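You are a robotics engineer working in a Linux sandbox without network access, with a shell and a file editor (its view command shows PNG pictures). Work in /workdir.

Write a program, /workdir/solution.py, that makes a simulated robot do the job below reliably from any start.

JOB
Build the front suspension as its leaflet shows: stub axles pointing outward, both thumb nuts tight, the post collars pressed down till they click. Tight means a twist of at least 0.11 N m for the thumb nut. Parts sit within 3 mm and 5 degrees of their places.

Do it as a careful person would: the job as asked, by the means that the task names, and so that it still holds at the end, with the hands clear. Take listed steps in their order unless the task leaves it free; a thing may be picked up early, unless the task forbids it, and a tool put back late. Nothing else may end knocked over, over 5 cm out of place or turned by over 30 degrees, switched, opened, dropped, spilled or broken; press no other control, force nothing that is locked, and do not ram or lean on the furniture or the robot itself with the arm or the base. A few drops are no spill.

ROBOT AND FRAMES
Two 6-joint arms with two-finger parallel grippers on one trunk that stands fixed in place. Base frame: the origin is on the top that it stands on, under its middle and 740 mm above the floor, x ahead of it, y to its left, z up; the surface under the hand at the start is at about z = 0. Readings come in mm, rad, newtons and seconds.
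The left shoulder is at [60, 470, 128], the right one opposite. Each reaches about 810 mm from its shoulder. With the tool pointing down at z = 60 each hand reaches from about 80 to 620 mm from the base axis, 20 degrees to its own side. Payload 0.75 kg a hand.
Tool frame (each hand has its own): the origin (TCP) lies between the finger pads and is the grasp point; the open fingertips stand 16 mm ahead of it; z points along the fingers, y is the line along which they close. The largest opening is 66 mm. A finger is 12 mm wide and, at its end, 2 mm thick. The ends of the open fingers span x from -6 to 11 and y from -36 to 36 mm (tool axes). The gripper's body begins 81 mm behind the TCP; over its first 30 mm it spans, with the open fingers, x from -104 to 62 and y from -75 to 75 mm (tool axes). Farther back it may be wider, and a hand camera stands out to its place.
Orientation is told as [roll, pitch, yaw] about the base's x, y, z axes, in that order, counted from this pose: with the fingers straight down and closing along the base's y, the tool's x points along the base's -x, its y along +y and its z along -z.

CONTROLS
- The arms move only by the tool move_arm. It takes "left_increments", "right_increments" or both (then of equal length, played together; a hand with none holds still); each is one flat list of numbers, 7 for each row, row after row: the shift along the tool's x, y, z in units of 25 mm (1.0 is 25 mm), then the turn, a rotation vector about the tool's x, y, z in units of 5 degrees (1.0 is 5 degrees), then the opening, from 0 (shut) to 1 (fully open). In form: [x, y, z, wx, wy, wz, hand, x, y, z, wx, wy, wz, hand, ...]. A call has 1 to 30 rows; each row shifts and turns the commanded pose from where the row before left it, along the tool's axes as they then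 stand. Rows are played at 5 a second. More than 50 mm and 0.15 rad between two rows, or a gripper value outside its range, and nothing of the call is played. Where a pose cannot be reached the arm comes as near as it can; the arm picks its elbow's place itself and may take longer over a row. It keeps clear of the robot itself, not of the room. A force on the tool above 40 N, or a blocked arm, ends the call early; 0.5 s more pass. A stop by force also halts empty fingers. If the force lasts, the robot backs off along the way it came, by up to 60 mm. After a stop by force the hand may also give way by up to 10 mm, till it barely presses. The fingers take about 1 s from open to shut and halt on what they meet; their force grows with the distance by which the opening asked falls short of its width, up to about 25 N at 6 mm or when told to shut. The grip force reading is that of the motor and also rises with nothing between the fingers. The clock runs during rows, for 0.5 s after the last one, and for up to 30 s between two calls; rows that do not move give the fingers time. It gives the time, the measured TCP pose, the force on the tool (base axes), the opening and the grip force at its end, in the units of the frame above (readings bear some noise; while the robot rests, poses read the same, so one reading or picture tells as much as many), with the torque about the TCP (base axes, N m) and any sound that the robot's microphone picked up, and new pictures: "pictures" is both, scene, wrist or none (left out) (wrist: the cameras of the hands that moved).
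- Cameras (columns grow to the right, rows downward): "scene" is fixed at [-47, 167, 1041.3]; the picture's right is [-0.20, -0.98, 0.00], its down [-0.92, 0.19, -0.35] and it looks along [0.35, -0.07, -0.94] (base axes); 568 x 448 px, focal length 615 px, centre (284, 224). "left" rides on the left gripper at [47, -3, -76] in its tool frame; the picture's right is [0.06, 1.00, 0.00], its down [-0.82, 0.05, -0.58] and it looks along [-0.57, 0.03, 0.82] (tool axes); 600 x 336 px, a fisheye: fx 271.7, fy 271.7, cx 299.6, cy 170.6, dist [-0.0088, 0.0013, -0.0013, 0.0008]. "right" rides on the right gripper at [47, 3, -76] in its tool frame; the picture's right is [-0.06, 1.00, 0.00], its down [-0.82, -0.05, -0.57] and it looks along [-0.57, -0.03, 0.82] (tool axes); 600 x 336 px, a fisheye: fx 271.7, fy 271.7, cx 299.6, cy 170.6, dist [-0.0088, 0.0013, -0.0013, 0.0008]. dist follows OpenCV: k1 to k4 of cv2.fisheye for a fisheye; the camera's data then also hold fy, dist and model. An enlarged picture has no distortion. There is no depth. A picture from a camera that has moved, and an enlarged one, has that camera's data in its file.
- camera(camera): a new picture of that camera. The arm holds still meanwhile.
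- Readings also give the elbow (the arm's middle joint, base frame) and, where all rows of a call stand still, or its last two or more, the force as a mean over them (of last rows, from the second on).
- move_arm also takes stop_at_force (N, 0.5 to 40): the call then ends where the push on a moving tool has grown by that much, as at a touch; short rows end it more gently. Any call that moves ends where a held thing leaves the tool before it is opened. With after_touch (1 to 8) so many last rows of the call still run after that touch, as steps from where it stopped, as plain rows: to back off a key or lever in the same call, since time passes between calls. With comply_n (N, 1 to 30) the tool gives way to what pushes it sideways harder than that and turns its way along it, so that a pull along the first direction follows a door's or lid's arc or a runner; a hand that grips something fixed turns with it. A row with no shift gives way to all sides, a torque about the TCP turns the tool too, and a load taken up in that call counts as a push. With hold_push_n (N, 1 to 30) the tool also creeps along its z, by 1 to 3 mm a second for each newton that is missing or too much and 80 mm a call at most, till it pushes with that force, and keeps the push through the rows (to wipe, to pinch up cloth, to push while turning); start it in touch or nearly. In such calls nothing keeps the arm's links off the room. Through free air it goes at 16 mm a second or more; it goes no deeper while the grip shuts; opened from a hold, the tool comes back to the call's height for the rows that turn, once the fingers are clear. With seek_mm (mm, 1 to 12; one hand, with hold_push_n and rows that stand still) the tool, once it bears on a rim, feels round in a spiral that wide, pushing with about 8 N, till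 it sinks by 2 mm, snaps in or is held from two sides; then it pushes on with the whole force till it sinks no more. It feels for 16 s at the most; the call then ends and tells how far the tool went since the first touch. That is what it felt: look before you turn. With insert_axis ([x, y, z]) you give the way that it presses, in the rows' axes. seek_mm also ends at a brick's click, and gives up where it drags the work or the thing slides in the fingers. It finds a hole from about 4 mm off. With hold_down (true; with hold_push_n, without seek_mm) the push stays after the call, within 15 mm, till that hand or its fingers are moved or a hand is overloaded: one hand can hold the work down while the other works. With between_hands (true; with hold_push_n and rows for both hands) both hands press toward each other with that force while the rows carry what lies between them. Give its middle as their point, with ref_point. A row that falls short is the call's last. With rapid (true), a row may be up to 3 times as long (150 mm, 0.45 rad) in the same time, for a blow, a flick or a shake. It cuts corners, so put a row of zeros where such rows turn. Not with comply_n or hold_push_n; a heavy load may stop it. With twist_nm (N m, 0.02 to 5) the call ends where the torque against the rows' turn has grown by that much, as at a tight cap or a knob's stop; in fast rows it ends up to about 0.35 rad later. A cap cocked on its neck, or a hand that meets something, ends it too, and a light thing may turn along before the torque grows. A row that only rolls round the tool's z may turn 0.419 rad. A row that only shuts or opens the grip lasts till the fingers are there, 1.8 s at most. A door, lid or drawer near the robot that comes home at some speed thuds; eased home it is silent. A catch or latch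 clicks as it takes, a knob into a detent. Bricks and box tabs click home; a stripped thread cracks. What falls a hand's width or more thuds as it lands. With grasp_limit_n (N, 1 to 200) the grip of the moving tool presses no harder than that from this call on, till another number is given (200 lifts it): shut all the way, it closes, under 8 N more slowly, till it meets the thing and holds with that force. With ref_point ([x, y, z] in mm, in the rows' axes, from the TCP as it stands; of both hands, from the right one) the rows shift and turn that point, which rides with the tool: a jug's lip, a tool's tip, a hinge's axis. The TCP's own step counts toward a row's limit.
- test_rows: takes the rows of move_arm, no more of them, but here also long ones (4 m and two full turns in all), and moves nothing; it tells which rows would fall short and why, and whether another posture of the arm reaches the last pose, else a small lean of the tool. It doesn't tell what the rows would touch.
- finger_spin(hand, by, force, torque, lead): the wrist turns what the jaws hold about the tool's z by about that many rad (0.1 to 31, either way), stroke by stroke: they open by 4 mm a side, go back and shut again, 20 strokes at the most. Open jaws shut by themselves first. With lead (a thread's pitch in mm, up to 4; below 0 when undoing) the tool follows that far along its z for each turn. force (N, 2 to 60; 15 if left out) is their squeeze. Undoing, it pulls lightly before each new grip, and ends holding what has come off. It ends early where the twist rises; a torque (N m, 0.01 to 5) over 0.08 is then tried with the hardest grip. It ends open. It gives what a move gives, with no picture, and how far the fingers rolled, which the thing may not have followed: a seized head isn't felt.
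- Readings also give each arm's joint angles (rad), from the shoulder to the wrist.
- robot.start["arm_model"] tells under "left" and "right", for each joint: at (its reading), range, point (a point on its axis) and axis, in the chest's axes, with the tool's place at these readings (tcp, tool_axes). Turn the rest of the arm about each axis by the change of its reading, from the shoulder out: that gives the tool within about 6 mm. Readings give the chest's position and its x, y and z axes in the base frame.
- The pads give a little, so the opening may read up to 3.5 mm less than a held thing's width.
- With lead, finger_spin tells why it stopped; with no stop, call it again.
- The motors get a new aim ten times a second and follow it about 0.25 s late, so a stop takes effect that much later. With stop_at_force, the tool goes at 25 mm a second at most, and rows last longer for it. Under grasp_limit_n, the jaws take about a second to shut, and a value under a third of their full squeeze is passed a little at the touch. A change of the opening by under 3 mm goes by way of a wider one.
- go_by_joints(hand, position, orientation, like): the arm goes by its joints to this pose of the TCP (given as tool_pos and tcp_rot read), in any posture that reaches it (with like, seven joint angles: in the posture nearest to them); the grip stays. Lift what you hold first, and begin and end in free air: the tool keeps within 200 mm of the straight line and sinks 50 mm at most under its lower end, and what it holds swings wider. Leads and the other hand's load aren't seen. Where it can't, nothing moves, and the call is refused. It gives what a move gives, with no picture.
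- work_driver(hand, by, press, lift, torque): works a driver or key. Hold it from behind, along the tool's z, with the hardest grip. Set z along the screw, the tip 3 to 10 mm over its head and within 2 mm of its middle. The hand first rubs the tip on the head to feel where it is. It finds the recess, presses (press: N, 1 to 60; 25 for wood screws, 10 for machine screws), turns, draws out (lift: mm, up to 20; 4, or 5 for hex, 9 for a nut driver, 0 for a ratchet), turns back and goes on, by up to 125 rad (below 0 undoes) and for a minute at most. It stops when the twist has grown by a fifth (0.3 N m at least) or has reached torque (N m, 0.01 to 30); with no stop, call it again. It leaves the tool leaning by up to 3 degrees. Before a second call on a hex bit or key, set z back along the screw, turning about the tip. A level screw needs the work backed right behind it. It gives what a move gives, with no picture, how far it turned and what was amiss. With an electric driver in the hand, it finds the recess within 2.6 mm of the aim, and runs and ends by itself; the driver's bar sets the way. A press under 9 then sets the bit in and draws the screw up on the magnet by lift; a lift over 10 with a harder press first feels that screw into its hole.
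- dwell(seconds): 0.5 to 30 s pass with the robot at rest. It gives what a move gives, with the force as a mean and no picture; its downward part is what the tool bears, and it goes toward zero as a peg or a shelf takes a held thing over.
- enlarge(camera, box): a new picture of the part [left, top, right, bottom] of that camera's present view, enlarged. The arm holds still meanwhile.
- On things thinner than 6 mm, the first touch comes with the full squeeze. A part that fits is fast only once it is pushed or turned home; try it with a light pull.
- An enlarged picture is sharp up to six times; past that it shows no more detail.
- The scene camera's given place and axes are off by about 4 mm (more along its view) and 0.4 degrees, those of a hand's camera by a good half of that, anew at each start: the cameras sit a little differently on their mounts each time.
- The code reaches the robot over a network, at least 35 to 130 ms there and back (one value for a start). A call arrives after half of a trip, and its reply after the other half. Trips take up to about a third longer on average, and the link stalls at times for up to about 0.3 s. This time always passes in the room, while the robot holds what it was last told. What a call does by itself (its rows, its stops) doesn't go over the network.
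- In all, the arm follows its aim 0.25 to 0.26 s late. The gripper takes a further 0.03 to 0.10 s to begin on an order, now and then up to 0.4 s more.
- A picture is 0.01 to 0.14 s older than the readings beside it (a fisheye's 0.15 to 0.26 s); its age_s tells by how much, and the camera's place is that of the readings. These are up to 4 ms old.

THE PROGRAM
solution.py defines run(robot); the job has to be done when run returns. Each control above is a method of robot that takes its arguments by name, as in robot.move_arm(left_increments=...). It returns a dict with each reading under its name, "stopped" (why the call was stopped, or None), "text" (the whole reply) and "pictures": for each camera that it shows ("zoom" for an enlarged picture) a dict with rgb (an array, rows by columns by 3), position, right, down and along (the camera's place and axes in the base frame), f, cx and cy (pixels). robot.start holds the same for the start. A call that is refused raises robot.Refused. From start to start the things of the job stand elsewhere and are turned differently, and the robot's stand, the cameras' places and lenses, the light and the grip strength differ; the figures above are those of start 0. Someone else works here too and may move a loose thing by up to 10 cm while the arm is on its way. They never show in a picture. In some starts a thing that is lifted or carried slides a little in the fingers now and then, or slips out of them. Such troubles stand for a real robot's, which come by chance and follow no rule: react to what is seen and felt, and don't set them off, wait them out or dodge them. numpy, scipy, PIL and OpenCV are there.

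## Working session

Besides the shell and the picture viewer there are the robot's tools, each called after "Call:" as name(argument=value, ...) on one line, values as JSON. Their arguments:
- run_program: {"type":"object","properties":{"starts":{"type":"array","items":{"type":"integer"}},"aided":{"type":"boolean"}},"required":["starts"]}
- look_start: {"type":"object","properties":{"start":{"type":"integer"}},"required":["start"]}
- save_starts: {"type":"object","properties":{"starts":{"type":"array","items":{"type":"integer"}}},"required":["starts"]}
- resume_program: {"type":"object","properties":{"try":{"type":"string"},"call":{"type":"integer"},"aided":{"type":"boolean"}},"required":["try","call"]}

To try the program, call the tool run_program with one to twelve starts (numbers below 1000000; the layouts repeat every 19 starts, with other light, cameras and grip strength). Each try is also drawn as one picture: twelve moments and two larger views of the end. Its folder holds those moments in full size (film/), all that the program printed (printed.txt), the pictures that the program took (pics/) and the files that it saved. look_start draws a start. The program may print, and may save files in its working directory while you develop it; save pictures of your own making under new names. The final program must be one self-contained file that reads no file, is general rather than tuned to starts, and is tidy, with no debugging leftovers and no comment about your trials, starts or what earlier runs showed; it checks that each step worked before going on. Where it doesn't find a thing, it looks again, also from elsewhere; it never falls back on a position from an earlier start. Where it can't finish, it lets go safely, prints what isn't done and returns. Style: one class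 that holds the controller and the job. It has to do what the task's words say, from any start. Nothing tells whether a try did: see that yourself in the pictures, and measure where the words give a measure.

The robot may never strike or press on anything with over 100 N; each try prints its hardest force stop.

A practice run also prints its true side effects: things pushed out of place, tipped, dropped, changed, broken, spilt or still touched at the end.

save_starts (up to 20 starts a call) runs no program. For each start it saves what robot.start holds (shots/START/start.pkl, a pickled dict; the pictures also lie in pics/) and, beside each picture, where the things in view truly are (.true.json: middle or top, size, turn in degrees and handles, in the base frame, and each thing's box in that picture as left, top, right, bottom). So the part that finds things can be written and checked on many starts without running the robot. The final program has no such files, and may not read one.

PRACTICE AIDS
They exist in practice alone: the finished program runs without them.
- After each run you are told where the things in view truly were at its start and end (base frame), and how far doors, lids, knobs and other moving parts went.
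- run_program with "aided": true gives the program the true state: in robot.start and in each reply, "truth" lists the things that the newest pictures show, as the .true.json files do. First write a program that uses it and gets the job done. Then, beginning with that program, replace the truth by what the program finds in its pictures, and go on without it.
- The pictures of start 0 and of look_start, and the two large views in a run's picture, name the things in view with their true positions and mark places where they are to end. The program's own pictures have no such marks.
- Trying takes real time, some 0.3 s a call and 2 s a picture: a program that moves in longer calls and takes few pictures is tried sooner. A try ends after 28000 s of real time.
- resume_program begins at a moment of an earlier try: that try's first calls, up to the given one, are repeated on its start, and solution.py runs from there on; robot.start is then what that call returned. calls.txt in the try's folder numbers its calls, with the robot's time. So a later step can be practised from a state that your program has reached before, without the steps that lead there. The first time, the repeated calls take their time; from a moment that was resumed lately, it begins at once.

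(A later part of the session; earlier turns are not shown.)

View /workdir/tmp/a.png

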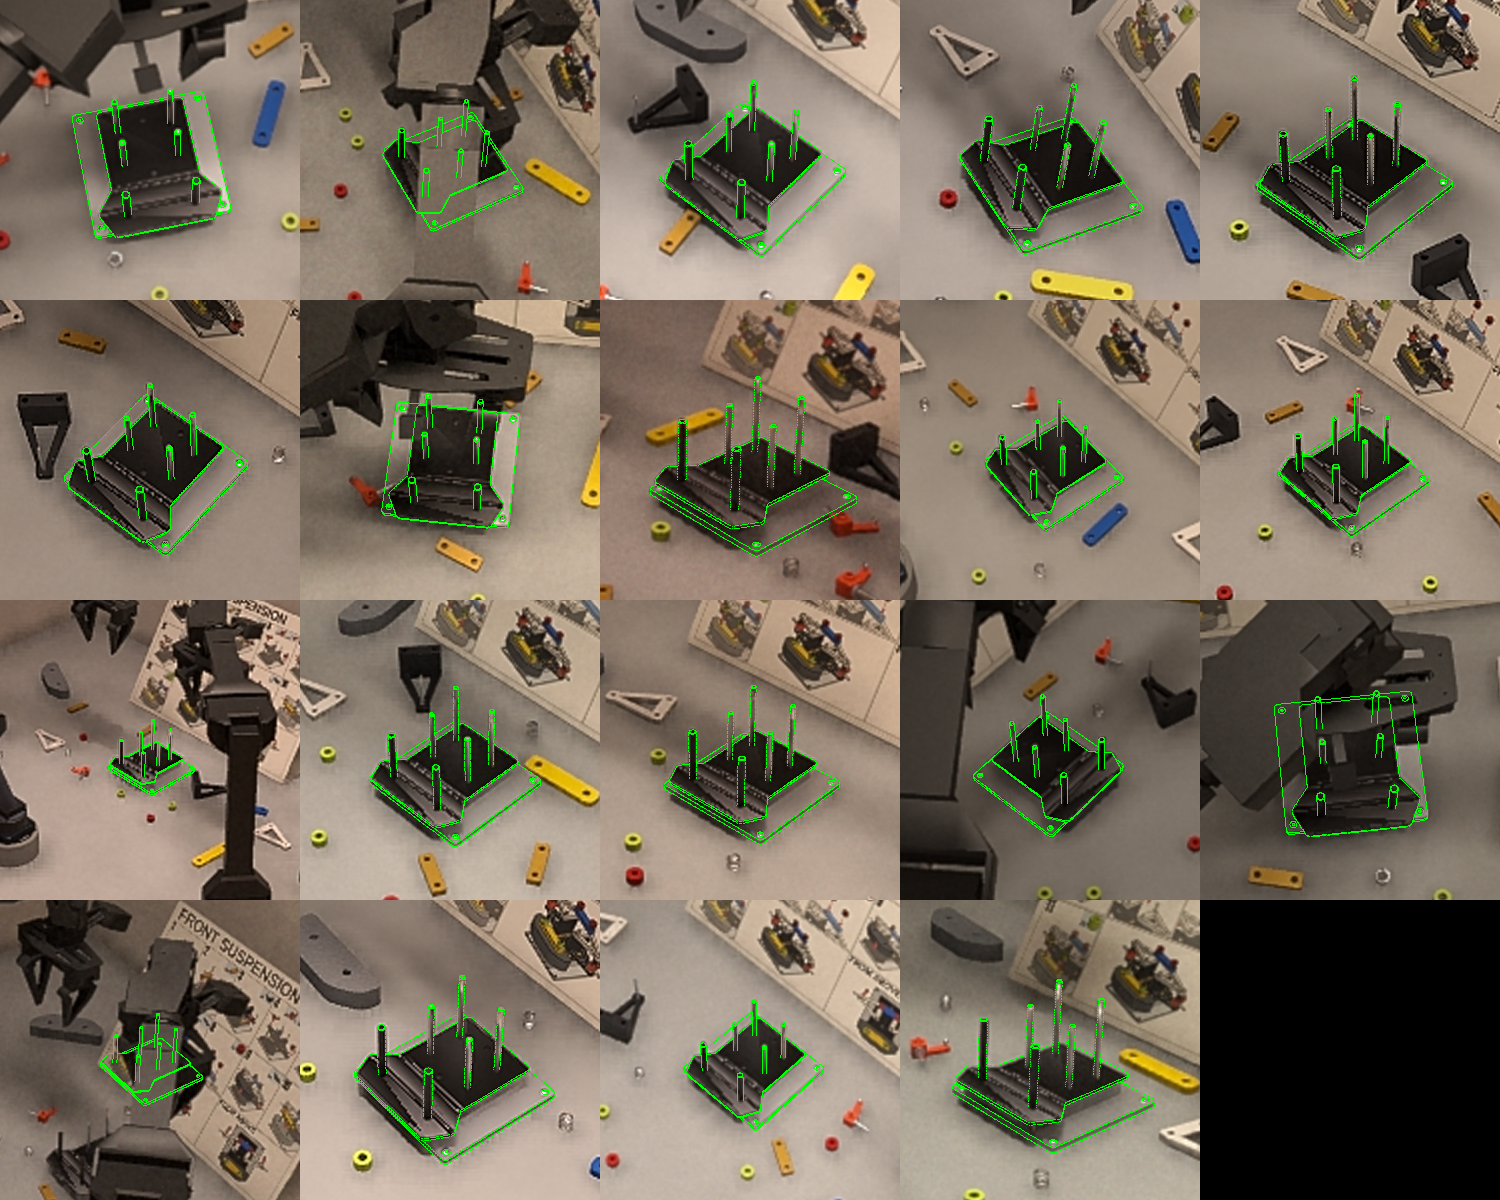

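```bash
cd /workdir; ls; ls src dev runs tmp; wc -l src/* dev/* *.py
```

```text
ba0.py
dev
devlib.py
findch.py
fit_ch.py
fit_p.py
fit_q.py
grid.py
lay.py
models.py
mont.py
pics
runs
shots
solution.py
src
start0
tmp
dev:
base.py
kin.py

runs:
002_start1
003_start0
004_start0
005_start0
005_start2
006_start0
006_start2
007_start0
007_start13
007_start2
007_start5
007_start7

src:
a_geom.py
b_shapes.py
c_view.py

tmp:
a.png
b.png
c.png
ch.pkl
m0.png
m1.png
m2.png
m3.png
obs.pkl
  232 src/a_geom.py
   14 src/b_shapes.py
  138 src/c_view.py
   34 dev/base.py
   38 dev/kin.py
   32 ba0.py
   72 devlib.py
   16 findch.py
   28 fit_ch.py
   28 fit_p.py
   16 fit_q.py
   14 grid.py
   24 lay.py
   84 models.py
   15 mont.py
  106 solution.py
  891 total
```

```bash
cd /workdir; cat src/a_geom.py src/b_shapes.py src/c_view.py
```

```text
"""Builds the front suspension of the leaflet with two soft arms, guided by the hand cameras."""
import cv2
import numpy as np
from scipy.spatial.transform import Rotation

X, Y, Z = np.eye(3)
DOWN = np.diag([-1.0, 1.0, -1.0])
norm = np.linalg.norm
rad = np.radians


# ---------------------------------------------------------------- poses

def turn(vector):
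    return cv2.Rodrigues(np.asarray(vector, float))[0]


def turn_of(matrix):
    return Rotation.from_matrix(matrix[:3, :3]).as_rotvec()


def pose(position=(0, 0, 0), rotation=None, yaw=0.0):
    out = np.eye(4)
    out[:3, :3] = turn(Z * yaw) if rotation is None else rotation
    out[:3, 3] = position
    return out


def inv(a):
    return pose(-a[:3, :3].T @ a[:3, 3], a[:3, :3].T)


def apply(a, points):
    return np.asarray(points, float) @ a[:3, :3].T + a[:3, 3]


def twist(six):
    return pose(six[:3], turn(six[3:]))


def twist_of(a):
    return np.r_[a[:3, 3], turn_of(a)]


def shifted(a, by):
    return pose(a[:3, 3] + by, a[:3, :3])


def skew(v):
    return np.array([[0, -v[2], v[1]], [v[2], 0, -v[0]], [-v[1], v[0], 0]])


def adjoint(a):
    out = np.zeros((6, 6))
    out[:3, :3] = out[3:, 3:] = a[:3, :3]
    out[:3, 3:] = skew(a[:3, 3]) @ a[:3, :3]
    return out


def yaw_of(a):
    return np.arctan2(a[1, 0], a[0, 0])


def tilt_of(a):
    return np.arccos(np.clip(a[2, 2], -1, 1))


def wrap(angle):
    return (angle + np.pi) % (2 * np.pi) - np.pi


def unit(v):
    return v / np.maximum(norm(v, axis=-1, keepdims=True), 1e-12)


def spread(*sigmas):
    """Information matrix of a pose from its six standard deviations (mm, then degrees)."""
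    return np.diag(1 / np.r_[sigmas[:3], rad(sigmas[3:])] ** 2)


# ---------------------------------------------------------------- shapes

def circle(radius, x=0.0, y=0.0, count=24):
    a = np.arange(count) * 2 * np.pi / count
    return np.c_[x + radius * np.cos(a), y + radius * np.sin(a)]


def rounded(corners, radii, steps=4):
    """The counter-clockwise polygon with its corners rounded."""
    corners = np.asarray(corners, float)
    out = []
    for k, radius in enumerate(np.broadcast_to(radii, len(corners))):
        a, b = unit(corners[k] - corners[k - 1]), unit(corners[(k + 1) % len(corners)] - corners[k])
        if radius == 0:
            out.append(corners[k])
            continue
        bend = np.arccos(a @ b)
        middle = corners[k] + unit(b - a) * radius / np.cos(bend / 2)
        angles = np.arctan2(-a[0], a[1]) + np.linspace(0, bend, steps + 1)
        out += list(middle + radius * np.c_[np.cos(angles), np.sin(angles)])
    return np.array(out)


def box(x0, x1, y0, y1, radius=0.0):
    return rounded([(x0, y0), (x1, y0), (x1, y1), (x0, y1)], radius)


def strip(a, b, width):
    a, b = np.array(a, float), np.array(b, float)
    side = unit(b - a)[::-1] * [1, -1] * width / 2
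    return np.array([a + side, b + side, b - side, a - side])


def inset(outline, by):
    after = unit(np.roll(outline, -1, 0) - outline)[:, ::-1] * [-1, 1]
    before = np.roll(after, 1, 0)
    return outline + by * (after + before) / (1 + (after * before).sum(1))[:, None]


class Solid:
    """A convex body lofted through outlines at rising heights, with sample points on its edges."""

    def __init__(self, levels, holes=(), frame=None, gap=1.5, weight=1.0, blocks=True):
        rings = np.array([np.c_[outline, np.full(len(outline), z)] for outline, z in levels])
        along = np.roll(rings, -1, 1) - rings
        faces = unit(np.cross(along[:-1] + along[1:], rings[1:] - rings[:-1]))
        count = rings.shape[1]
        bands = np.concatenate([np.tile(-Z, (1, count, 1)), faces, np.tile(Z, (1, count, 1))])
        lines = [(rings, along, bands[:-1], bands[1:], gap * 0.6),
                 (rings[:-1], rings[1:] - rings[:-1], np.roll(faces, 1, 1), faces, gap)]
        for x, y, radius, bevel, z in holes:
            inward = np.c_[-unit(circle(1) + np.roll(circle(1), -1, 0)), np.zeros(24)]
            up, slope = np.tile(Z, (24, 1)), unit(inward + Z)
            rims = [(radius + bevel, z, up, slope), (radius, z - bevel, slope, inward)] if bevel \
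                else [(radius, z, up, inward)]
            for size, height, first, second in rims:
                ring = np.c_[circle(size * 1.006, x, y), np.full(24, height)]
                lines.append((ring, np.roll(ring, -1, 0) - ring, first, second, 0.0))
        samples = []
        for *parts, step in lines:
            start, run, first, second = (p.reshape(-1, 3) for p in parts)
            length = norm(run, axis=1)
            pieces = np.maximum(1, np.round(length / (step or 9))).astype(int)
            k = np.repeat(np.arange(len(start)), pieces)
            part = (np.concatenate([np.arange(n) for n in pieces]) + 0.5) / pieces[k]
            share = np.minimum(1, length[k] / pieces[k] / (step or 0.4))
            samples.append((start[k] + run[k] * part[:, None], unit(run[k]), first[k], second[k], share * weight))
        point, tangent, first, second, self.weight = (np.concatenate(a) for a in zip(*samples))
        frame = np.eye(4) if frame is None else frame
        rotation = frame[:3, :3].T
        self.point, self.tangent = apply(frame, point), tangent @ rotation
        self.first, self.second = first @ rotation, second @ rotation
        self.normals = np.r_[faces.reshape(-1, 3), [-Z, Z]] @ rotation
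        anchors = apply(frame, np.r_[rings[:-1].reshape(-1, 3), rings[0, :1], rings[-1, :1]])
        self.offsets = (self.normals * anchors).sum(1)
        self.corners = apply(frame, rings.reshape(-1, 3))
        self.low, self.high = self.corners.min(0), self.corners.max(0)
        self.blocks = blocks

    def distance(self, points):
        """Signed distance from the nearest face plane: below zero inside."""
        return (points @ self.normals.T - self.offsets).max(1)

    def hides(self, points, eye, margin):
        """Which of the points the eye cannot see for this body."""
        ray = eye - points
        ray[np.abs(ray) < 1e-9] = 1e-9
        a, b = (self.low - margin - points) / ray, (self.high + margin - points) / ray
        near = np.flatnonzero(np.maximum(np.minimum(a, b).max(1), 0) < np.maximum(a, b).min(1))
        out = np.zeros(len(points), bool)
        if len(near):
            rate = ray[near] @ self.normals.T
            rate[np.abs(rate) < 1e-9] = 1e-9
            reach = (self.offsets + margin - points[near] @ self.normals.T) / rate
            out[near] = np.where(rate < 0, reach, 0).max(1).clip(0) < np.where(rate > 0, reach, 1).min(1)
        return out


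def prism(outline, z0, z1, bevel=0.0, holes=(), **more):
    """An upright prism with bevelled rims; holes are (x, y, radius, bevel) in its top."""
    inner = inset(outline, bevel)
    levels = [(inner, z0), (outline, z0 + bevel), (outline, z1 - bevel), (inner, z1)] if bevel \
        else [(outline, z0), (outline, z1)]
    return Solid(levels, [(*hole, z1) for hole in holes], **more)


def pin(x, y, radius, z0, z1, taper, rise, **more):
    return Solid([(circle(radius, x, y), z0), (circle(radius, x, y), z1 - rise),
                  (circle(radius - taper, x, y), z1)], **more)


class Shape:
    """A rigid union of solids, with the sample points of the edges that lie on its surface."""

    def __init__(self, solids):
        self.solids = solids
        self.owner = np.concatenate([np.full(len(s.point), k) for k, s in enumerate(solids)])
        points = np.concatenate([s.point for s in solids])
        keep = np.concatenate([s.weight for s in solids]) > 0
        for k, solid in enumerate(solids):
            if solid.blocks:
                keep &= (self.owner == k) | (solid.distance(points) > 0.08)
        self.owner = self.owner[keep]
        for name in ("point", "tangent", "first", "second", "weight"):
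            setattr(self, name, np.concatenate([getattr(s, name) for s in solids])[keep])
        self.crease = (self.first * self.second).sum(1) < np.cos(rad(28))
        self.corners = np.concatenate([s.corners for s in solids])
        self.middle = (self.corners.min(0) + self.corners.max(0)) / 2
        self.radius = norm(self.corners - self.middle, axis=1).max()

    def hides(self, points, eye, margin=0.25):
        out = np.zeros(len(points), bool)
        for solid in self.solids:
            if solid.blocks:
                out |= solid.hides(points, eye, margin)
        return out

    def distance(self, points):
        return np.min([s.distance(points) for s in self.solids if s.blocks], axis=0)

    def edges(self, eye):
        """The indices of the samples that an eye sees, and which of them lie on a contour."""
        ray = eye - self.point
        first, second = (ray * self.first).sum(1) > 0, (ray * self.second).sum(1) > 0
        seen = np.flatnonzero((first ^ second) | (first & self.crease))
        hidden = np.zeros(len(seen), bool)
        for k, solid in enumerate(self.solids):
            if solid.blocks and len(self.solids) > 1:
                hidden |= solid.hides(self.point[seen], eye, 0.02) & (self.owner[seen] != k)
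        seen = seen[~hidden]
        return seen, (first ^ second)[seen]


def chassis_shape():
    solids = [prism(box(-69.6, 50, -61.7, 61.7, 3.6), 0, 4.9),
              prism(box(-66, 36, -32, 32), 4.9, 20.5, weight=0),
              prism(rounded([(-38, -39.8), (40, -39.8), (40, 39.8), (-38, 39.8)], [0, 3.7, 3.7, 0]), 20.5, 23),
              prism(rounded([(-79.4, -44.2), (-55.9, -55.7), (-35.7, -39.8), (-35.7, 39.8), (-55.9, 55.7),
                             (-79.4, 44.2)], [4.6, 4.6, 0, 0, 4.6, 4.6]), 20.5, 23)]
    for side in (1, -1):
        solids += [pin(-16, 24 * side, 2.47, 22, 79.2, 0.7, 1.0), pin(16, 24 * side, 2.45, 22, 93.1, 0.7, 1.0),
                   pin(-62, 30 * side, 3.29, 22, 77.9, 0.55, 0.8)]
        for x in (-62.5, 43.6):
            solids += [prism(circle(3.0, x, 55.1 * side), 5.0, 5.1, blocks=False, weight=0.4),
                       prism(circle(1.1, x, 55.1 * side, 12), 6.2, 6.3, blocks=False, weight=0.6)]
    return Shape(solids)

# ---------------------------------------------------------------- pictures

class Fit:
    """A shape's pose in a camera's frame, with its information matrix and the share of edges found."""

    def __init__(self, place, information, quality, count):
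        self.place, self.information, self.quality, self.count = place, information, quality, count


class View:
    """An enlarged picture, in which shapes are found by their edges."""

    def __init__(self, picture):
        self.rgb = picture["rgb"]
        self.f, self.centre = picture["f"], np.array([picture["cx"], picture["cy"]]) - 0.5
        self.size = np.array(self.rgb.shape[1::-1])
        self.smooth = cv2.GaussianBlur(self.rgb.astype(np.float32), (0, 0), 0.8)
        level = np.sqrt((cv2.blur(self.smooth.mean(2), (5, 5)) + 25) / 125)[..., None]
        self.dx = cv2.Sobel(self.smooth, cv2.CV_32F, 1, 0, scale=1 / 8) / level
        self.dy = cv2.Sobel(self.smooth, cv2.CV_32F, 0, 1, scale=1 / 8) / level
        self.grain = max(0.35, float(np.median(np.sqrt((self.dx ** 2).mean(2)))))
        self.maps = {}

    def project(self, points):
        return self.f * points[..., :2] / np.maximum(points[..., 2:], 1e-3) + self.centre

    def rays(self, pixels):
        pixels = np.asarray(pixels, float)
        return np.concatenate([(pixels - self.centre) / self.f, np.ones(pixels.shape[:-1] + (1,))], -1)

    def inside(self, pixels, margin=3):
        return ((pixels > margin) & (pixels < self.size - 1 - margin)).all(-1)

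    def trace(self, shape, place, others=(), margin=3):
        """The visible edge samples: indices, pixels, normals in the picture, weights."""
        seen, contour = shape.edges(inv(place)[:3, 3])
        points = apply(place, shape.point[seen])
        keep = self.inside(self.project(points), margin) & (points[:, 2] > 10)
        for other, where in others:
            back = inv(where)
            index = np.flatnonzero(keep)
            keep[index[other.hides(apply(back, points[index]), back[:3, 3])]] = False
        seen, contour, points = seen[keep], contour[keep], points[keep]
        pixels = self.project(points)
        step = self.project(points + 0.1 * shape.tangent[seen] @ place[:3, :3].T) - pixels
        length = np.minimum(1, norm(step, axis=1) * points[:, 2] / self.f * 12)
        return seen, pixels, unit(step)[:, ::-1] * [1, -1], shape.weight[seen] * length * np.where(contour, 1, 0.7)

    def peaks(self, pixels, normals, reach):
        """Offsets and strengths of the clearest edges that cross each normal."""
        steps = np.arange(-reach - 1, reach + 2)
        along = normals[:, ::-1] * [1, -1]
        gx = gy = 0
        for side in (-1.5, 0, 1.5):
            grid = ((pixels + side * along)[:, None] + steps[:, None] * normals[:, None]).astype(np.float32)
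            gx = gx + cv2.remap(self.dx, grid, None, cv2.INTER_LINEAR) / 3
            gy = gy + cv2.remap(self.dy, grid, None, cv2.INTER_LINEAR) / 3
        nx, ny = normals[:, 0, None, None], normals[:, 1, None, None]
        across = np.sqrt(((gx * nx + gy * ny) ** 2).mean(2))
        askew = np.sqrt(((gx * ny - gy * nx) ** 2).mean(2))
        before, here, after = across[:, :-2], across[:, 1:-1], across[:, 2:]
        floor = cv2.morphologyEx(across.astype(np.float32), cv2.MORPH_OPEN, np.ones((1, 11)))
        strength = np.where((here >= before) & (here > after), here - (1.2 * askew + floor)[:, 1:-1], 0).clip(0)
        offset = steps[1:-1] + 0.5 * (before - after) / np.minimum(before - 2 * here + after, -1e-6)
        best = np.argsort(-strength, 1)[:, :5]
        strength = np.take_along_axis(strength, best, 1) ** 2
        return np.take_along_axis(offset, best, 1), strength / (strength + (2.5 * self.grain) ** 2)

    def slopes(self, shape, place, seen, normals):
        """How far each sample moves along its normal for a twist of the shape in its own frame."""
        points = apply(place, shape.point[seen])
        rate = np.c_[normals, -(normals * points[:, :2]).sum(1) / points[:, 2]] * self.f / points[:, 2:]
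        rate = rate @ place[:3, :3]
        return np.c_[rate, np.cross(shape.point[seen], rate)]

    def refine(self, shape, place, prior, others=(), reach=10, anchor=None):
        """Draws the shape on to the picture's edges; the prior holds it near the anchor."""
        anchor = place if anchor is None else anchor
        information, quality, count = prior, 0.0, 0.0
        for span in [s for s in (reach, reach // 2) if s > 5] + [5, 4]:
            seen, pixels, normals, weight = self.trace(shape, place, others)
            if len(seen) < 12:
                return Fit(anchor, prior, 0.0, 0.0)
            offset, strength = self.peaks(pixels, normals, span)
            slope = self.slopes(shape, place, seen, normals)
            away, step = twist_of(inv(anchor) @ place), np.zeros(6)
            for sigma in np.geomspace(span / 2.2, max(0.8, span / 5), 6):
                miss = offset - (slope @ step)[:, None]
                belief = strength * np.exp(-0.5 * (miss / sigma) ** 2)
                total = belief.sum(1)
                found = total / (total + 0.25)
                trust = weight * found / (2.5 * sigma) ** 2
                information = prior + slope.T @ (slope * trust[:, None])
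                pull = slope.T @ (trust * (belief * miss).sum(1) / (total + 1e-9))
                step += np.linalg.solve(information, pull - prior @ (away + step))
            place = place @ twist(step)
            count = weight.sum()
            quality = float(weight @ belief.max(1) / count)
        return Fit(place, information, quality, count)

    def edge_maps(self, shrink):
        """Coarse maps of how near a sharp edge of each of twelve directions is."""
        if shrink not in self.maps:
            xx, yy, xy = ((a * b).mean(2) for a, b in ((self.dx, self.dx), (self.dy, self.dy), (self.dx, self.dy)))
            xx, yy, xy = (cv2.GaussianBlur(a, (0, 0), 1.0) for a in (xx, yy, xy))
            strength = np.sqrt(np.sqrt((xx - yy) ** 2 + 4 * xy ** 2))
            strength = cv2.morphologyEx(strength, cv2.MORPH_TOPHAT, np.ones((9, 9))) ** 2
            strength = strength / (strength + (2.5 * self.grain) ** 2)
            direction = np.arctan2(2 * xy, xx - yy)
            maps = []
            for k in range(12):
                layer = strength * np.exp(6 * (np.cos(direction - k * np.pi / 6) - 1)).astype(np.float32)
                layer = cv2.dilate(layer, np.ones((shrink, shrink)), anchor=(0, 0))[::shrink, ::shrink]
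                maps.append(cv2.GaussianBlur(layer, (0, 0), 0.7))
            self.maps[shrink] = np.array(maps)
        return self.maps[shrink]

    def slide(self, shape, place, others=(), reach=40, shrink=3):
        """Turns the line of sight to where the shape's edges match best; gives the score and the pose."""
        _, pixels, normals, weight = self.trace(shape, place, others, margin=-reach // 2)
        if len(pixels) < 12:
            return 0.0, place
        total = np.cumsum(weight)
        pick = np.searchsorted(total, (np.arange(160) + 0.5) / 160 * total[-1])
        span = int(np.ceil(reach / shrink))
        pad = 2 * span + 2
        maps = np.pad(self.edge_maps(shrink), ((0, 0), (pad, pad), (pad, pad)), constant_values=0.15)
        layer = np.round(np.arctan2(normals[pick, 1], normals[pick, 0]) * 12 / np.pi).astype(int) % 12
        column, row = (np.floor((pixels[pick] + 0.5) / shrink).astype(int) + pad - span).T
        windows = np.lib.stride_tricks.sliding_window_view(maps, (2 * span + 1, 2 * span + 1), (1, 2))
        score = windows[layer, row, column].mean(0)
        down, right = np.unravel_index(score.argmax(), score.shape)
        middle = apply(place, shape.middle)
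        seen_at = pixels[pick].mean(0)
        rays = self.rays([seen_at, seen_at + (np.array([right, down]) - span) * shrink])
        return float(score.max()), shifted(place, (rays[1] - rays[0]) * middle[2])
```

```bash
cd /workdir; cat dev/base.py dev/kin.py models.py; cat solution.py | tail -90
```

```text
import numpy as np, cv2, pickle, time
from scipy.spatial.transform import Rotation as Rot
np.set_printoptions(precision=3,suppress=True,linewidth=200)
DOWN=np.diag([-1.,1,-1])
def rv(v): return Rot.from_rotvec(v).as_matrix()
def lg(R): return Rot.from_matrix(R).as_rotvec()
def ori(r=0,p=0,y=0): return Rot.from_euler('xyz',[r,p,y]).as_matrix()@DOWN
class Arm:
    def __init__(s,robot,side):
        s.robot,s.side=robot,side
        s.take(robot.start); s.cp,s.cR=s.p.copy(),s.R.copy(); s.grip=1.0
        s.log=[]
    def take(s,r):
        s.r=r
        s.p=np.array(r[s.side+'_tool_pos']); s.R=ori(*r[s.side+'_tcp_rot']); s.q=np.array(r[s.side+'_joint angles'])
        s.f=np.array(r[s.side+'_force'])
    def rows(s,p,R,step=30,turn=0.12,grip=None,n=None):
        g=s.grip if grip is None else grip
        w=lg(s.cR.T@R)
        n=n or max(1,int(np.ceil(max(np.linalg.norm(p-s.cp)/step,np.linalg.norm(w)/turn))))
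        out=[];Rk=s.cR
        for k in range(n):
            out.append(list(Rk.T@(p-s.cp)/n/25)+list(np.degrees(w/n)/5)+[g]); Rk=Rk@rv(w/n)
        s.cp,s.cR,s.grip=np.array(p,float),R,g
        return out
    def play(s,rows,**k):
        for i in range(0,len(rows),30):
            r=s.robot.move_arm(**{s.side+'_increments':[float(x) for row in rows[i:i+30] for x in row]},**k)
        s.take(r); s.log.append((s.cp.copy(),s.cR.copy(),{k:v for k,v in r.items() if k not in('pictures','text')}))
        return r
    def go(s,p,R=None,step=30,turn=0.12,grip=None,n=None,**k):
        return s.play(s.rows(np.array(p,float),s.cR if R is None else R,step,turn,grip,n),**k)
    def show(s,tag=''):
        print(tag,'cmd',s.cp,'err',s.p-s.cp,'rot',np.degrees(lg(s.R@s.cR.T)),'q',s.q,'f',s.f,s.r['stopped'] or '')
J=[0,1,3,4,5,6]
class Kin:
    def __init__(s,start,side):
        m=start['arm_model'][side]
        s.q0=np.array(m['at'])[J]; s.lim=np.array(m['range'])[J]
        c=np.array(start['chest position']); c=np.array([0,0,128.])
        s.pt=np.array(m['point'])[J]+c; s.ax=np.array(m['axis'])[J]; s.ax/=np.linalg.norm(s.ax,axis=1)[:,None]
        s.tcp=np.array(m['tcp'])+c; u,_,v=np.linalg.svd(np.array(m['tool_axes']).T); s.R0=u@v
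    def fk(s,q,jac=False):
        R=np.eye(3);t=np.zeros(3);A=[];P=[]
        for a,p,d in zip(s.ax,s.pt,q-s.q0):
            A.append(R@a);P.append(R@p+t)
            r=rv(a*d); t=t+R@(p-r@p); R=R@r
        p=R@s.tcp+t
        if jac:
            A=np.array(A); return p,R@s.R0,np.vstack([np.cross(A,p-np.array(P)).T,A.T])
        return p,R@s.R0
    def ik(s,p,R,q):
        q=np.array(q,float)
        for i in range(30):
            a,B,Jm=s.fk(q,True); e=np.r_[p-a,lg(R@B.T)]
            d=np.linalg.solve(Jm,e); q+=d*min(1,0.3/max(1e-9,abs(d).max()))
            if abs(d).max()<1e-7:break
        return q
def box_for(pic,P,half):
    d=np.array([pic['right'],pic['down'],pic['along']])@(np.array(P)-pic['position'])
    if 'dist' in pic:
        r=np.hypot(d[0],d[1]);th=np.arctan2(r,d[2]);u=pic['cx']+pic['f']*th*d[0]/r;v=pic['cy']+pic['f']*th*d[1]/r
    else: u=pic['cx']+pic['f']*d[0]/d[2];v=pic['cy']+pic['f']*d[1]/d[2]
    h=max(half/np.linalg.norm(d)*pic['f'],20); H,W=pic['rgb'].shape[:2]
    return [int(max(0,u-h)),int(max(0,v-h)),int(min(W,u+h)),int(min(H,v+h))]
def campose(arm,start):
    p=start['pictures'][arm.side]; R=ori(*start[arm.side+'_tcp_rot']); t=np.array(start[arm.side+'_tool_pos'])
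    M=arm.R@R.T
    return dict(p,position=arm.p+M@(p['position']-t),right=M@p['right'],down=M@p['down'],along=M@p['along'])
def aim(T,yaw,pitch,D,off=22):
    R=ori(0,-np.radians(pitch),np.radians(yaw)); a=np.radians(off)
    return np.array(T)-R@(np.array([47,0,-76])+D*np.array([-np.sin(a),0,np.cos(a)])),R
exec(open('/workdir/src/a_geom.py').read()); exec(open('/workdir/src/c_view.py').read())
import pickle,json,glob
from PIL import Image
np.set_printoptions(precision=3,suppress=True,linewidth=200)
def camof(p): 
    u,_,v=np.linalg.svd(np.array([p['right'],p['down'],p['along']]).T); return pose(p['position'],u@v)
def loadpic(f):
    d=json.load(open(f.replace('.png','.json')));d['rgb']=np.array(Image.open(f).convert('RGB'));return d
def draw(v,items,scale=2,crop=None):
    im=cv2.resize(v.rgb,None,fx=scale,fy=scale,interpolation=cv2.INTER_CUBIC)
    for k,(sh,pl,oth) in enumerate(items):
        seen,px,n,w=v.trace(sh,pl,oth)
        for p,ww in zip((px+0.5)*scale-0.5,w):
            if ww>0.1: cv2.circle(im,(int(round(p[0])),int(round(p[1]))),0 if scale<2 else 1,[(0,255,0),(255,0,255),(0,255,255),(255,255,0)][k%4],-1)
    return im
class P(dict):
    __getattr__=dict.__getitem__
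def m_chassis(p):
    s=[prism(box(p.bx0,p.bx1,-p.by,p.by,p.br),0,p.bz,0.0),
       prism(box(-66,36,-32,32),3,19,weight=0),
       prism(rounded([(p.wax-2,-p.hy),(p.cx,-p.hy),(p.cx,p.hy),(p.wax-2,p.hy)],[0,p.cr,p.cr,0]),p.z0,p.z1,p.bv),
       prism(rounded([(p.nx,-p.ny),(p.wx,-p.wy),(p.wax,-p.hy),(p.wax,p.hy),(p.wx,p.wy),(p.nx,p.ny)],[p.nr,p.nr,0,0,p.nr,p.nr]),p.z0,p.z1,p.bv)]
    for y in (1,-1):
        s+=[pin(-p.px,24*y,p.pr,p.z1-1,p.pz,p.pt,p.ph),pin(p.px,24*y,p.sr,p.z1-1,p.sz,p.st,p.sh),pin(p.ox,p.oy*y,p.orad,p.z1-1,p.oz,p.ot,p.oh)]
        for x in (p.s0,p.s1): s.append(prism(circle(p.scr,x,p.sy*y),p.bz,p.bz+0.4,holes=[(x,p.sy*y,p.shr,0)],blocks=False,weight=0.0))
    return Shape(s)
D={}
D['chassis']=m_chassis,P(bx0=-70,bx1=50,by=62,br=4,bz=3,wax=-34,hy=40,cx=40,cr=3,z0=19,z1=22,bv=0.4,nx=-80,ny=44,wx=-57,wy=55,nr=3,px=16,pr=2.5,pz=77,pt=0.7,ph=1,sr=2.5,sz=91,st=0.7,sh=1,ox=-62,oy=30,orad=3.3,oz=76,ot=0.6,oh=0.6,s0=-63,s1=43,sy=55,scr=3.5,shr=1.3)
def m_bar(p): return Shape([prism(box(-p.l,p.l,-p.w,p.w,p.r),0,p.h,p.bv,[(x,0,p.hr,p.hb) for x in (-p.hx,p.hx)])])
D['riser']=m_bar,P(l=23,w=7,r=1.5,h=8,bv=0.5,hr=2.8,hb=0.4,hx=16)
D['brace']=m_bar,P(l=33,w=8,r=5,h=8,bv=0.5,hr=2.8,hb=0.4,hx=24)
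D['plate']=m_bar,P(l=42,w=10,r=6,h=8,bv=0.5,hr=3.8,hb=0.4,hx=30)
def m_wish(p):
    s=[prism(box(-p.l,p.l,-p.w,p.w,p.r),0,p.h,p.bv,[(x,0,p.hr,p.hb) for x in (-p.hx,p.hx)]),
       prism(box(-p.e,p.e,p.k-p.e,p.k+p.e,p.er),0,p.eh,p.bv,[(0,p.k,p.kr,p.hb)] if 'kz' not in p else [])]
    for x in (1,-1): s.append(prism(strip((x*p.a0,3),(x*p.a1,54),p.aw),p.az0,p.az1,0))
    if 'kz' in p: s.append(pin(0,p.k,p.kr,7,p.kz,p.kt,p.kh))
    return Shape(s)
D['upper']=m_wish,P(l=23,w=7,r=1.5,h=8,bv=0.4,hr=2.8,hb=0.4,hx=16,e=8,k=57,er=4,eh=8,kr=2.4,a0=18,a1=3,aw=7,az0=0,az1=7.7)
D['lower']=m_wish,P(l=23,w=7,r=1.5,h=34,bv=0.4,hr=2.8,hb=0.4,hx=16,e=8,k=57,er=4,eh=8,kr=2,a0=18,a1=3,aw=7,az0=0,az1=7.7,kz=45,kt=0.6,kh=1)
def m_ring(p): return Shape([prism(circle(p.r,count=36),p.z0,p.h,p.bv,[(0,0,p.hr,p.hb)],gap=1.0)])
D['collar']=m_ring,P(r=7,z0=0,h=10,bv=0.6,hr=3.4,hb=0.4)
D['nut']=m_ring,P(r=7.2,z0=1.5,h=11,bv=0,hr=2.7,hb=0)
D['spring']=m_ring,P(r=5.9,z0=0,h=11.5,bv=0,hr=4.5,hb=0)
def m_foam(p): return Shape([prism(rounded([(p.x0,-p.y0),(p.x1,-p.y1),(p.x2,-p.y2),(p.x2,p.y2),(p.x1,p.y1),(p.x0,p.y0)],[p.r0,p.r1,p.r2,p.r2,p.r1,p.r0]),0,p.h,p.bv,[(0,y,p.hr,0) for y in (-30,30)],gap=2.5)])
D['foam']=m_foam,P(x0=-26,y0=36,x1=-8,y1=63,x2=16,y2=63,r0=15,r1=12,r2=8,h=22,bv=0.5,hr=3.8)
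def m_steer(p,side=1):
    ax=pose((0,0,p.az),turn(X*-side*np.pi/2))
    s=[prism(box(-p.w,p.w,-p.w,p.w,p.r),0,p.h,p.bv,gap=1.0),prism(circle(p.br),p.h-1,p.bz,p.bb,[(0,0,p.hr,p.hb)],gap=1.0),
       prism(circle(p.fr),p.w-1,p.fl,0,frame=ax,gap=1.0),prism(circle(p.ar),p.w,p.al,0.3,frame=ax,gap=1.0),
       prism(rounded(strip((3,side*p.y0),(p.x1,side*p.y1),p.aw),[0,p.cr,p.cr,0]),p.z0,p.z1,p.bv,gap=1.0),
       Solid([(circle(p.sr*np.cos(a),p.sx,side*p.sy,12),p.sz+p.sr*np.sin(a)) for a in rad([-75,-50,-25,0,25,50,75])],weight=0.4)]
    return Shape(s)
D['steerL']=m_steer,P(w=6.5,r=1.5,h=13,bv=0.4,br=3.9,bz=16,bb=0.4,hr=2.3,hb=0.3,az=6.5,fr=5,fl=8.5,ar=2.5,al=29,y0=-0.5,x1=29,y1=-6,aw=8,cr=1.5,z0=6,z1=10,sr=2.3,sx=26,sy=-5.3,sz=14.7)
D['steerR']=(lambda p:m_steer(p,-1)),D['steerL'][1]
def shapefit(name,obs,free,p=None,fixed_z=False,iters=4,prior_sd=1.0,sig_end=0.8):
    mk,p0=D[name]; p=P(p or p0); keys=free; base=P(p)
    for it in range(iters):
        shs={};dsh={}
        for o in obs:
            m=o.get('mk',mk)
            if m not in shs:
                shs[m]=m(p); dsh[m]=[]
                for k in keys:
                    for h in (1e-4,-1e-4,1e-5,-1e-5,1e-6):
                        s2=m(P(p,**{k:p[k]+h}))
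                        if len(s2.point)==len(shs[m].point) and abs(s2.point-shs[m].point).max()<50*abs(h): break
                    else: print('unstable',k); s2=shs[m]
                    dsh[m].append((s2.point-shs[m].point)/h)
        n=len(keys);H=np.eye(n)/prior_sd**2;g=-np.array([p[k]-base[k] for k in keys])/prior_sd**2;Q=[]
        for o in obs:
            m=o.get('mk',mk);sh=shs[m];v=o['v']
            sig=[4,2.5,1.5,1.0,sig_end][min(it,4)] if iters>=5 else [1.5,1.0,sig_end,sig_end][min(it,3)]
            f=v.refine(sh,o['pl'],o['prior'],o.get('oth',()),reach=12 if it==0 else 5);o['pl']=f.place;Q.append(f.quality)
            seen,px,nr,w=v.trace(sh,f.place,o.get('oth',()));off,st=v.peaks(px,nr,int(3*sig)+2)
            b=st*np.exp(-0.5*(off/sig)**2);t=b.sum(1);r=(b*off).sum(1)/(t+1e-9);tr=w*t/(t+0.25)/sig**2
            Jp=v.slopes(sh,f.place,seen,nr);Js=np.array([(Jp[:,:3]*d[seen]).sum(1) for d in dsh[m]]).T
            A=Jp.T@(Jp*tr[:,None])+o['prior'];B=Jp.T@(Js*tr[:,None]);Ai=np.linalg.inv(A)
            H+=Js.T@(Js*tr[:,None])-B.T@Ai@B; g+=Js.T@(tr*r)-B.T@Ai@(Jp.T@(tr*r))
        d=np.linalg.solve(H,g)
        for k,x in zip(keys,d):p[k]+=x
    sd=np.sqrt(np.diag(np.linalg.inv(H)))
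    print(name,'Q',np.round(Q,2));print('  ',', '.join(f'{k}={p[k]:.2f}(±{s:.2f})' for k,s in zip(keys,sd)))
    return p
    def rows(s,p,R,step=30,turn=0.12,grip=None,n=None):
        g=s.grip if grip is None else grip
        w=lg(s.cR.T@R)
        n=n or max(1,int(np.ceil(max(np.linalg.norm(p-s.cp)/step,np.linalg.norm(w)/turn))))
        out=[];Rk=s.cR
        for k in range(n):
            out.append(list(Rk.T@(p-s.cp)/n/25)+list(np.degrees(w/n)/5)+[g]); Rk=Rk@rv(w/n)
        s.cp,s.cR,s.grip=np.array(p,float),R,g
        return out
    def play(s,rows,**k):
        for i in range(0,len(rows),30):
            r=s.robot.move_arm(**{s.side+'_increments':[float(x) for row in rows[i:i+30] for x in row]},**k)
        s.take(r); s.log.append((s.cp.copy(),s.cR.copy(),{k:v for k,v in r.items() if k not in('pictures','text')}))
        return r
    def go(s,p,R=None,step=30,turn=0.12,grip=None,n=None,**k):
        return s.play(s.rows(np.array(p,float),s.cR if R is None else R,step,turn,grip,n),**k)
    def show(s,tag=''):
        print(tag,'cmd',s.cp,'err',s.p-s.cp,'rot',np.degrees(lg(s.R@s.cR.T)),'q',s.q,'f',s.f,s.r['stopped'] or '')
J=[0,1,3,4,5,6]
class Kin:
    def __init__(s,start,side):
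        m=start['arm_model'][side]
        s.q0=np.array(m['at'])[J]; s.lim=np.array(m['range'])[J]
        c=np.array(start['chest position']); c=np.array([0,0,128.])
        s.pt=np.array(m['point'])[J]+c; s.ax=np.array(m['axis'])[J]; s.ax/=np.linalg.norm(s.ax,axis=1)[:,None]
        s.tcp=np.array(m['tcp'])+c; u,_,v=np.linalg.svd(np.array(m['tool_axes']).T); s.R0=u@v
    def fk(s,q,jac=False):
        R=np.eye(3);t=np.zeros(3);A=[];P=[]
        for a,p,d in zip(s.ax,s.pt,q-s.q0):
            A.append(R@a);P.append(R@p+t)
            r=rv(a*d); t=t+R@(p-r@p); R=R@r
        p=R@s.tcp+t
        if jac:
            A=np.array(A); return p,R@s.R0,np.vstack([np.cross(A,p-np.array(P)).T,A.T])
        return p,R@s.R0
    def ik(s,p,R,q):
        q=np.array(q,float)
        for i in range(30):
            a,B,Jm=s.fk(q,True); e=np.r_[p-a,lg(R@B.T)]
            d=np.linalg.solve(Jm,e); q+=d*min(1,0.3/max(1e-9,abs(d).max()))
            if abs(d).max()<1e-7:break
        return q
def box_for(pic,P,half):
    d=np.array([pic['right'],pic['down'],pic['along']])@(np.array(P)-pic['position'])
    if 'dist' in pic:
        r=np.hypot(d[0],d[1]);th=np.arctan2(r,d[2]);u=pic['cx']+pic['f']*th*d[0]/r;v=pic['cy']+pic['f']*th*d[1]/r
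    else: u=pic['cx']+pic['f']*d[0]/d[2];v=pic['cy']+pic['f']*d[1]/d[2]
    h=max(half/np.linalg.norm(d)*pic['f'],20); H,W=pic['rgb'].shape[:2]
    return [int(max(0,u-h)),int(max(0,v-h)),int(min(W,u+h)),int(min(H,v+h))]
def campose(arm,start):
    p=start['pictures'][arm.side]; R=ori(*start[arm.side+'_tcp_rot']); t=np.array(start[arm.side+'_tool_pos'])
    M=arm.R@R.T
    return dict(p,position=arm.p+M@(p['position']-t),right=M@p['right'],down=M@p['down'],along=M@p['along'])
def aim(T,yaw,pitch,D,off=22):
    R=ori(0,-np.radians(pitch),np.radians(yaw)); a=np.radians(off)
    return np.array(T)-R@(np.array([47,0,-76])+D*np.array([-np.sin(a),0,np.cos(a)])),R
def run(robot):
    t0=time.time()
    L=Arm(robot,'left');Rr=Arm(robot,'right');K=Kin(robot.start,'left')
    log=[]
    def snap(a,P,half,tag='',extra=None):
        r=robot.enlarge(camera=a.side,box=box_for(campose(a,robot.start),P,half))
        log.append((tag,a.side,a.cp.copy(),a.cR.copy(),{k:v for k,v in a.r.items() if k!='pictures'},r['pictures']['zoom'],extra))
    Rr.go([300,-400,300],ori())
    if abs(robot.start['left_tool_pos'][0]-333.8)<1:
        for n,a,ys in (('right steering block',L,(-40,-110,-170)),('upper wishbone',L,(-100,-150)),('lower wishbone',L,(-50,-110)),('riser block',L,(-60,-110)),('thumb nut',L,(-50,-100)),('post collar',L,(-10,-90)),('kingpin spring',L,(-20,-90)),('foam bumper',L,(0,-60,40)),('cross brace',Rr,(30,90)),('bumper plate',Rr,(0,80))):
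            for yaw,pitch in [(ys[0],5)]+[(y,25) for y in ys]:
                T=robot.move_arm(**{a.side+'_increments':[0,0,0,0,0,0,1]})['truth']
                T=[t for t in T if t['name']==n] or [t for t in robot.start['truth'] if t['name']==n]
                t=max(T,key=lambda t:t['centre'][1]);c=t['centre'];big=max(t['size'])
                p,R=aim(c,yaw,pitch,135+(big>50)*15+(big>100)*40+25*(t['size'][2]>40),24)
                a.go([a.cp[0],a.cp[1],170]); a.go([p[0],p[1],170],R);a.go(p);snap(a,c,big*0.5+12,n,t)
        Rr.go([300,-400,300],ori());L.go([L.cp[0],L.cp[1],170]);L.go([250,200,200],ori(0,0.5,0))
        for g in (1,0.6,0.3,0.1):
            L.go(L.cp,grip=g,n=6);r=robot.enlarge(camera='left',box=[180,60,420,300]);log.append(('finger','left',L.cp,L.cR,L.r,r['pictures']['zoom'],None))
    else:
        rng=np.random.default_rng(1);C=np.array([352,107,30.])
        for k in range(26):
            yaw=-170+k*10
            p,R=aim(C+rng.uniform(-25,25,3)*[1,1,0],yaw,0,rng.uniform(175,240),15)
            R=rv(rng.normal(0,0.04,3))@R
            L.go(p,R);snap(L,C,85,'c')
        L.go([350,110,150],ori(0,0,-0.3));q=K.ik(L.cp,L.cR,L.q[J])
        for j,st in ((0,8),(1,40),(2,22),(3,14),(4,14),(5,14)):
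            for sg in (1,1,-2,-1,1):
                q[j]+=sg*st*1e-3;L.go(*K.fk(q));snap(L,C,85,'j%d'%j)
        for p,yaw in (([200,250,140],-40),([150,100,140],0),([330,330,140],-90),([450,260,140],-120),([250,-20,140],50)):
            L.go(p,ori(0,0,np.radians(yaw)));snap(L,C,95,'far')
    pickle.dump((robot.start,log),open('log.pkl','wb'))
    print('wall',t0,time.time()-t0)
```

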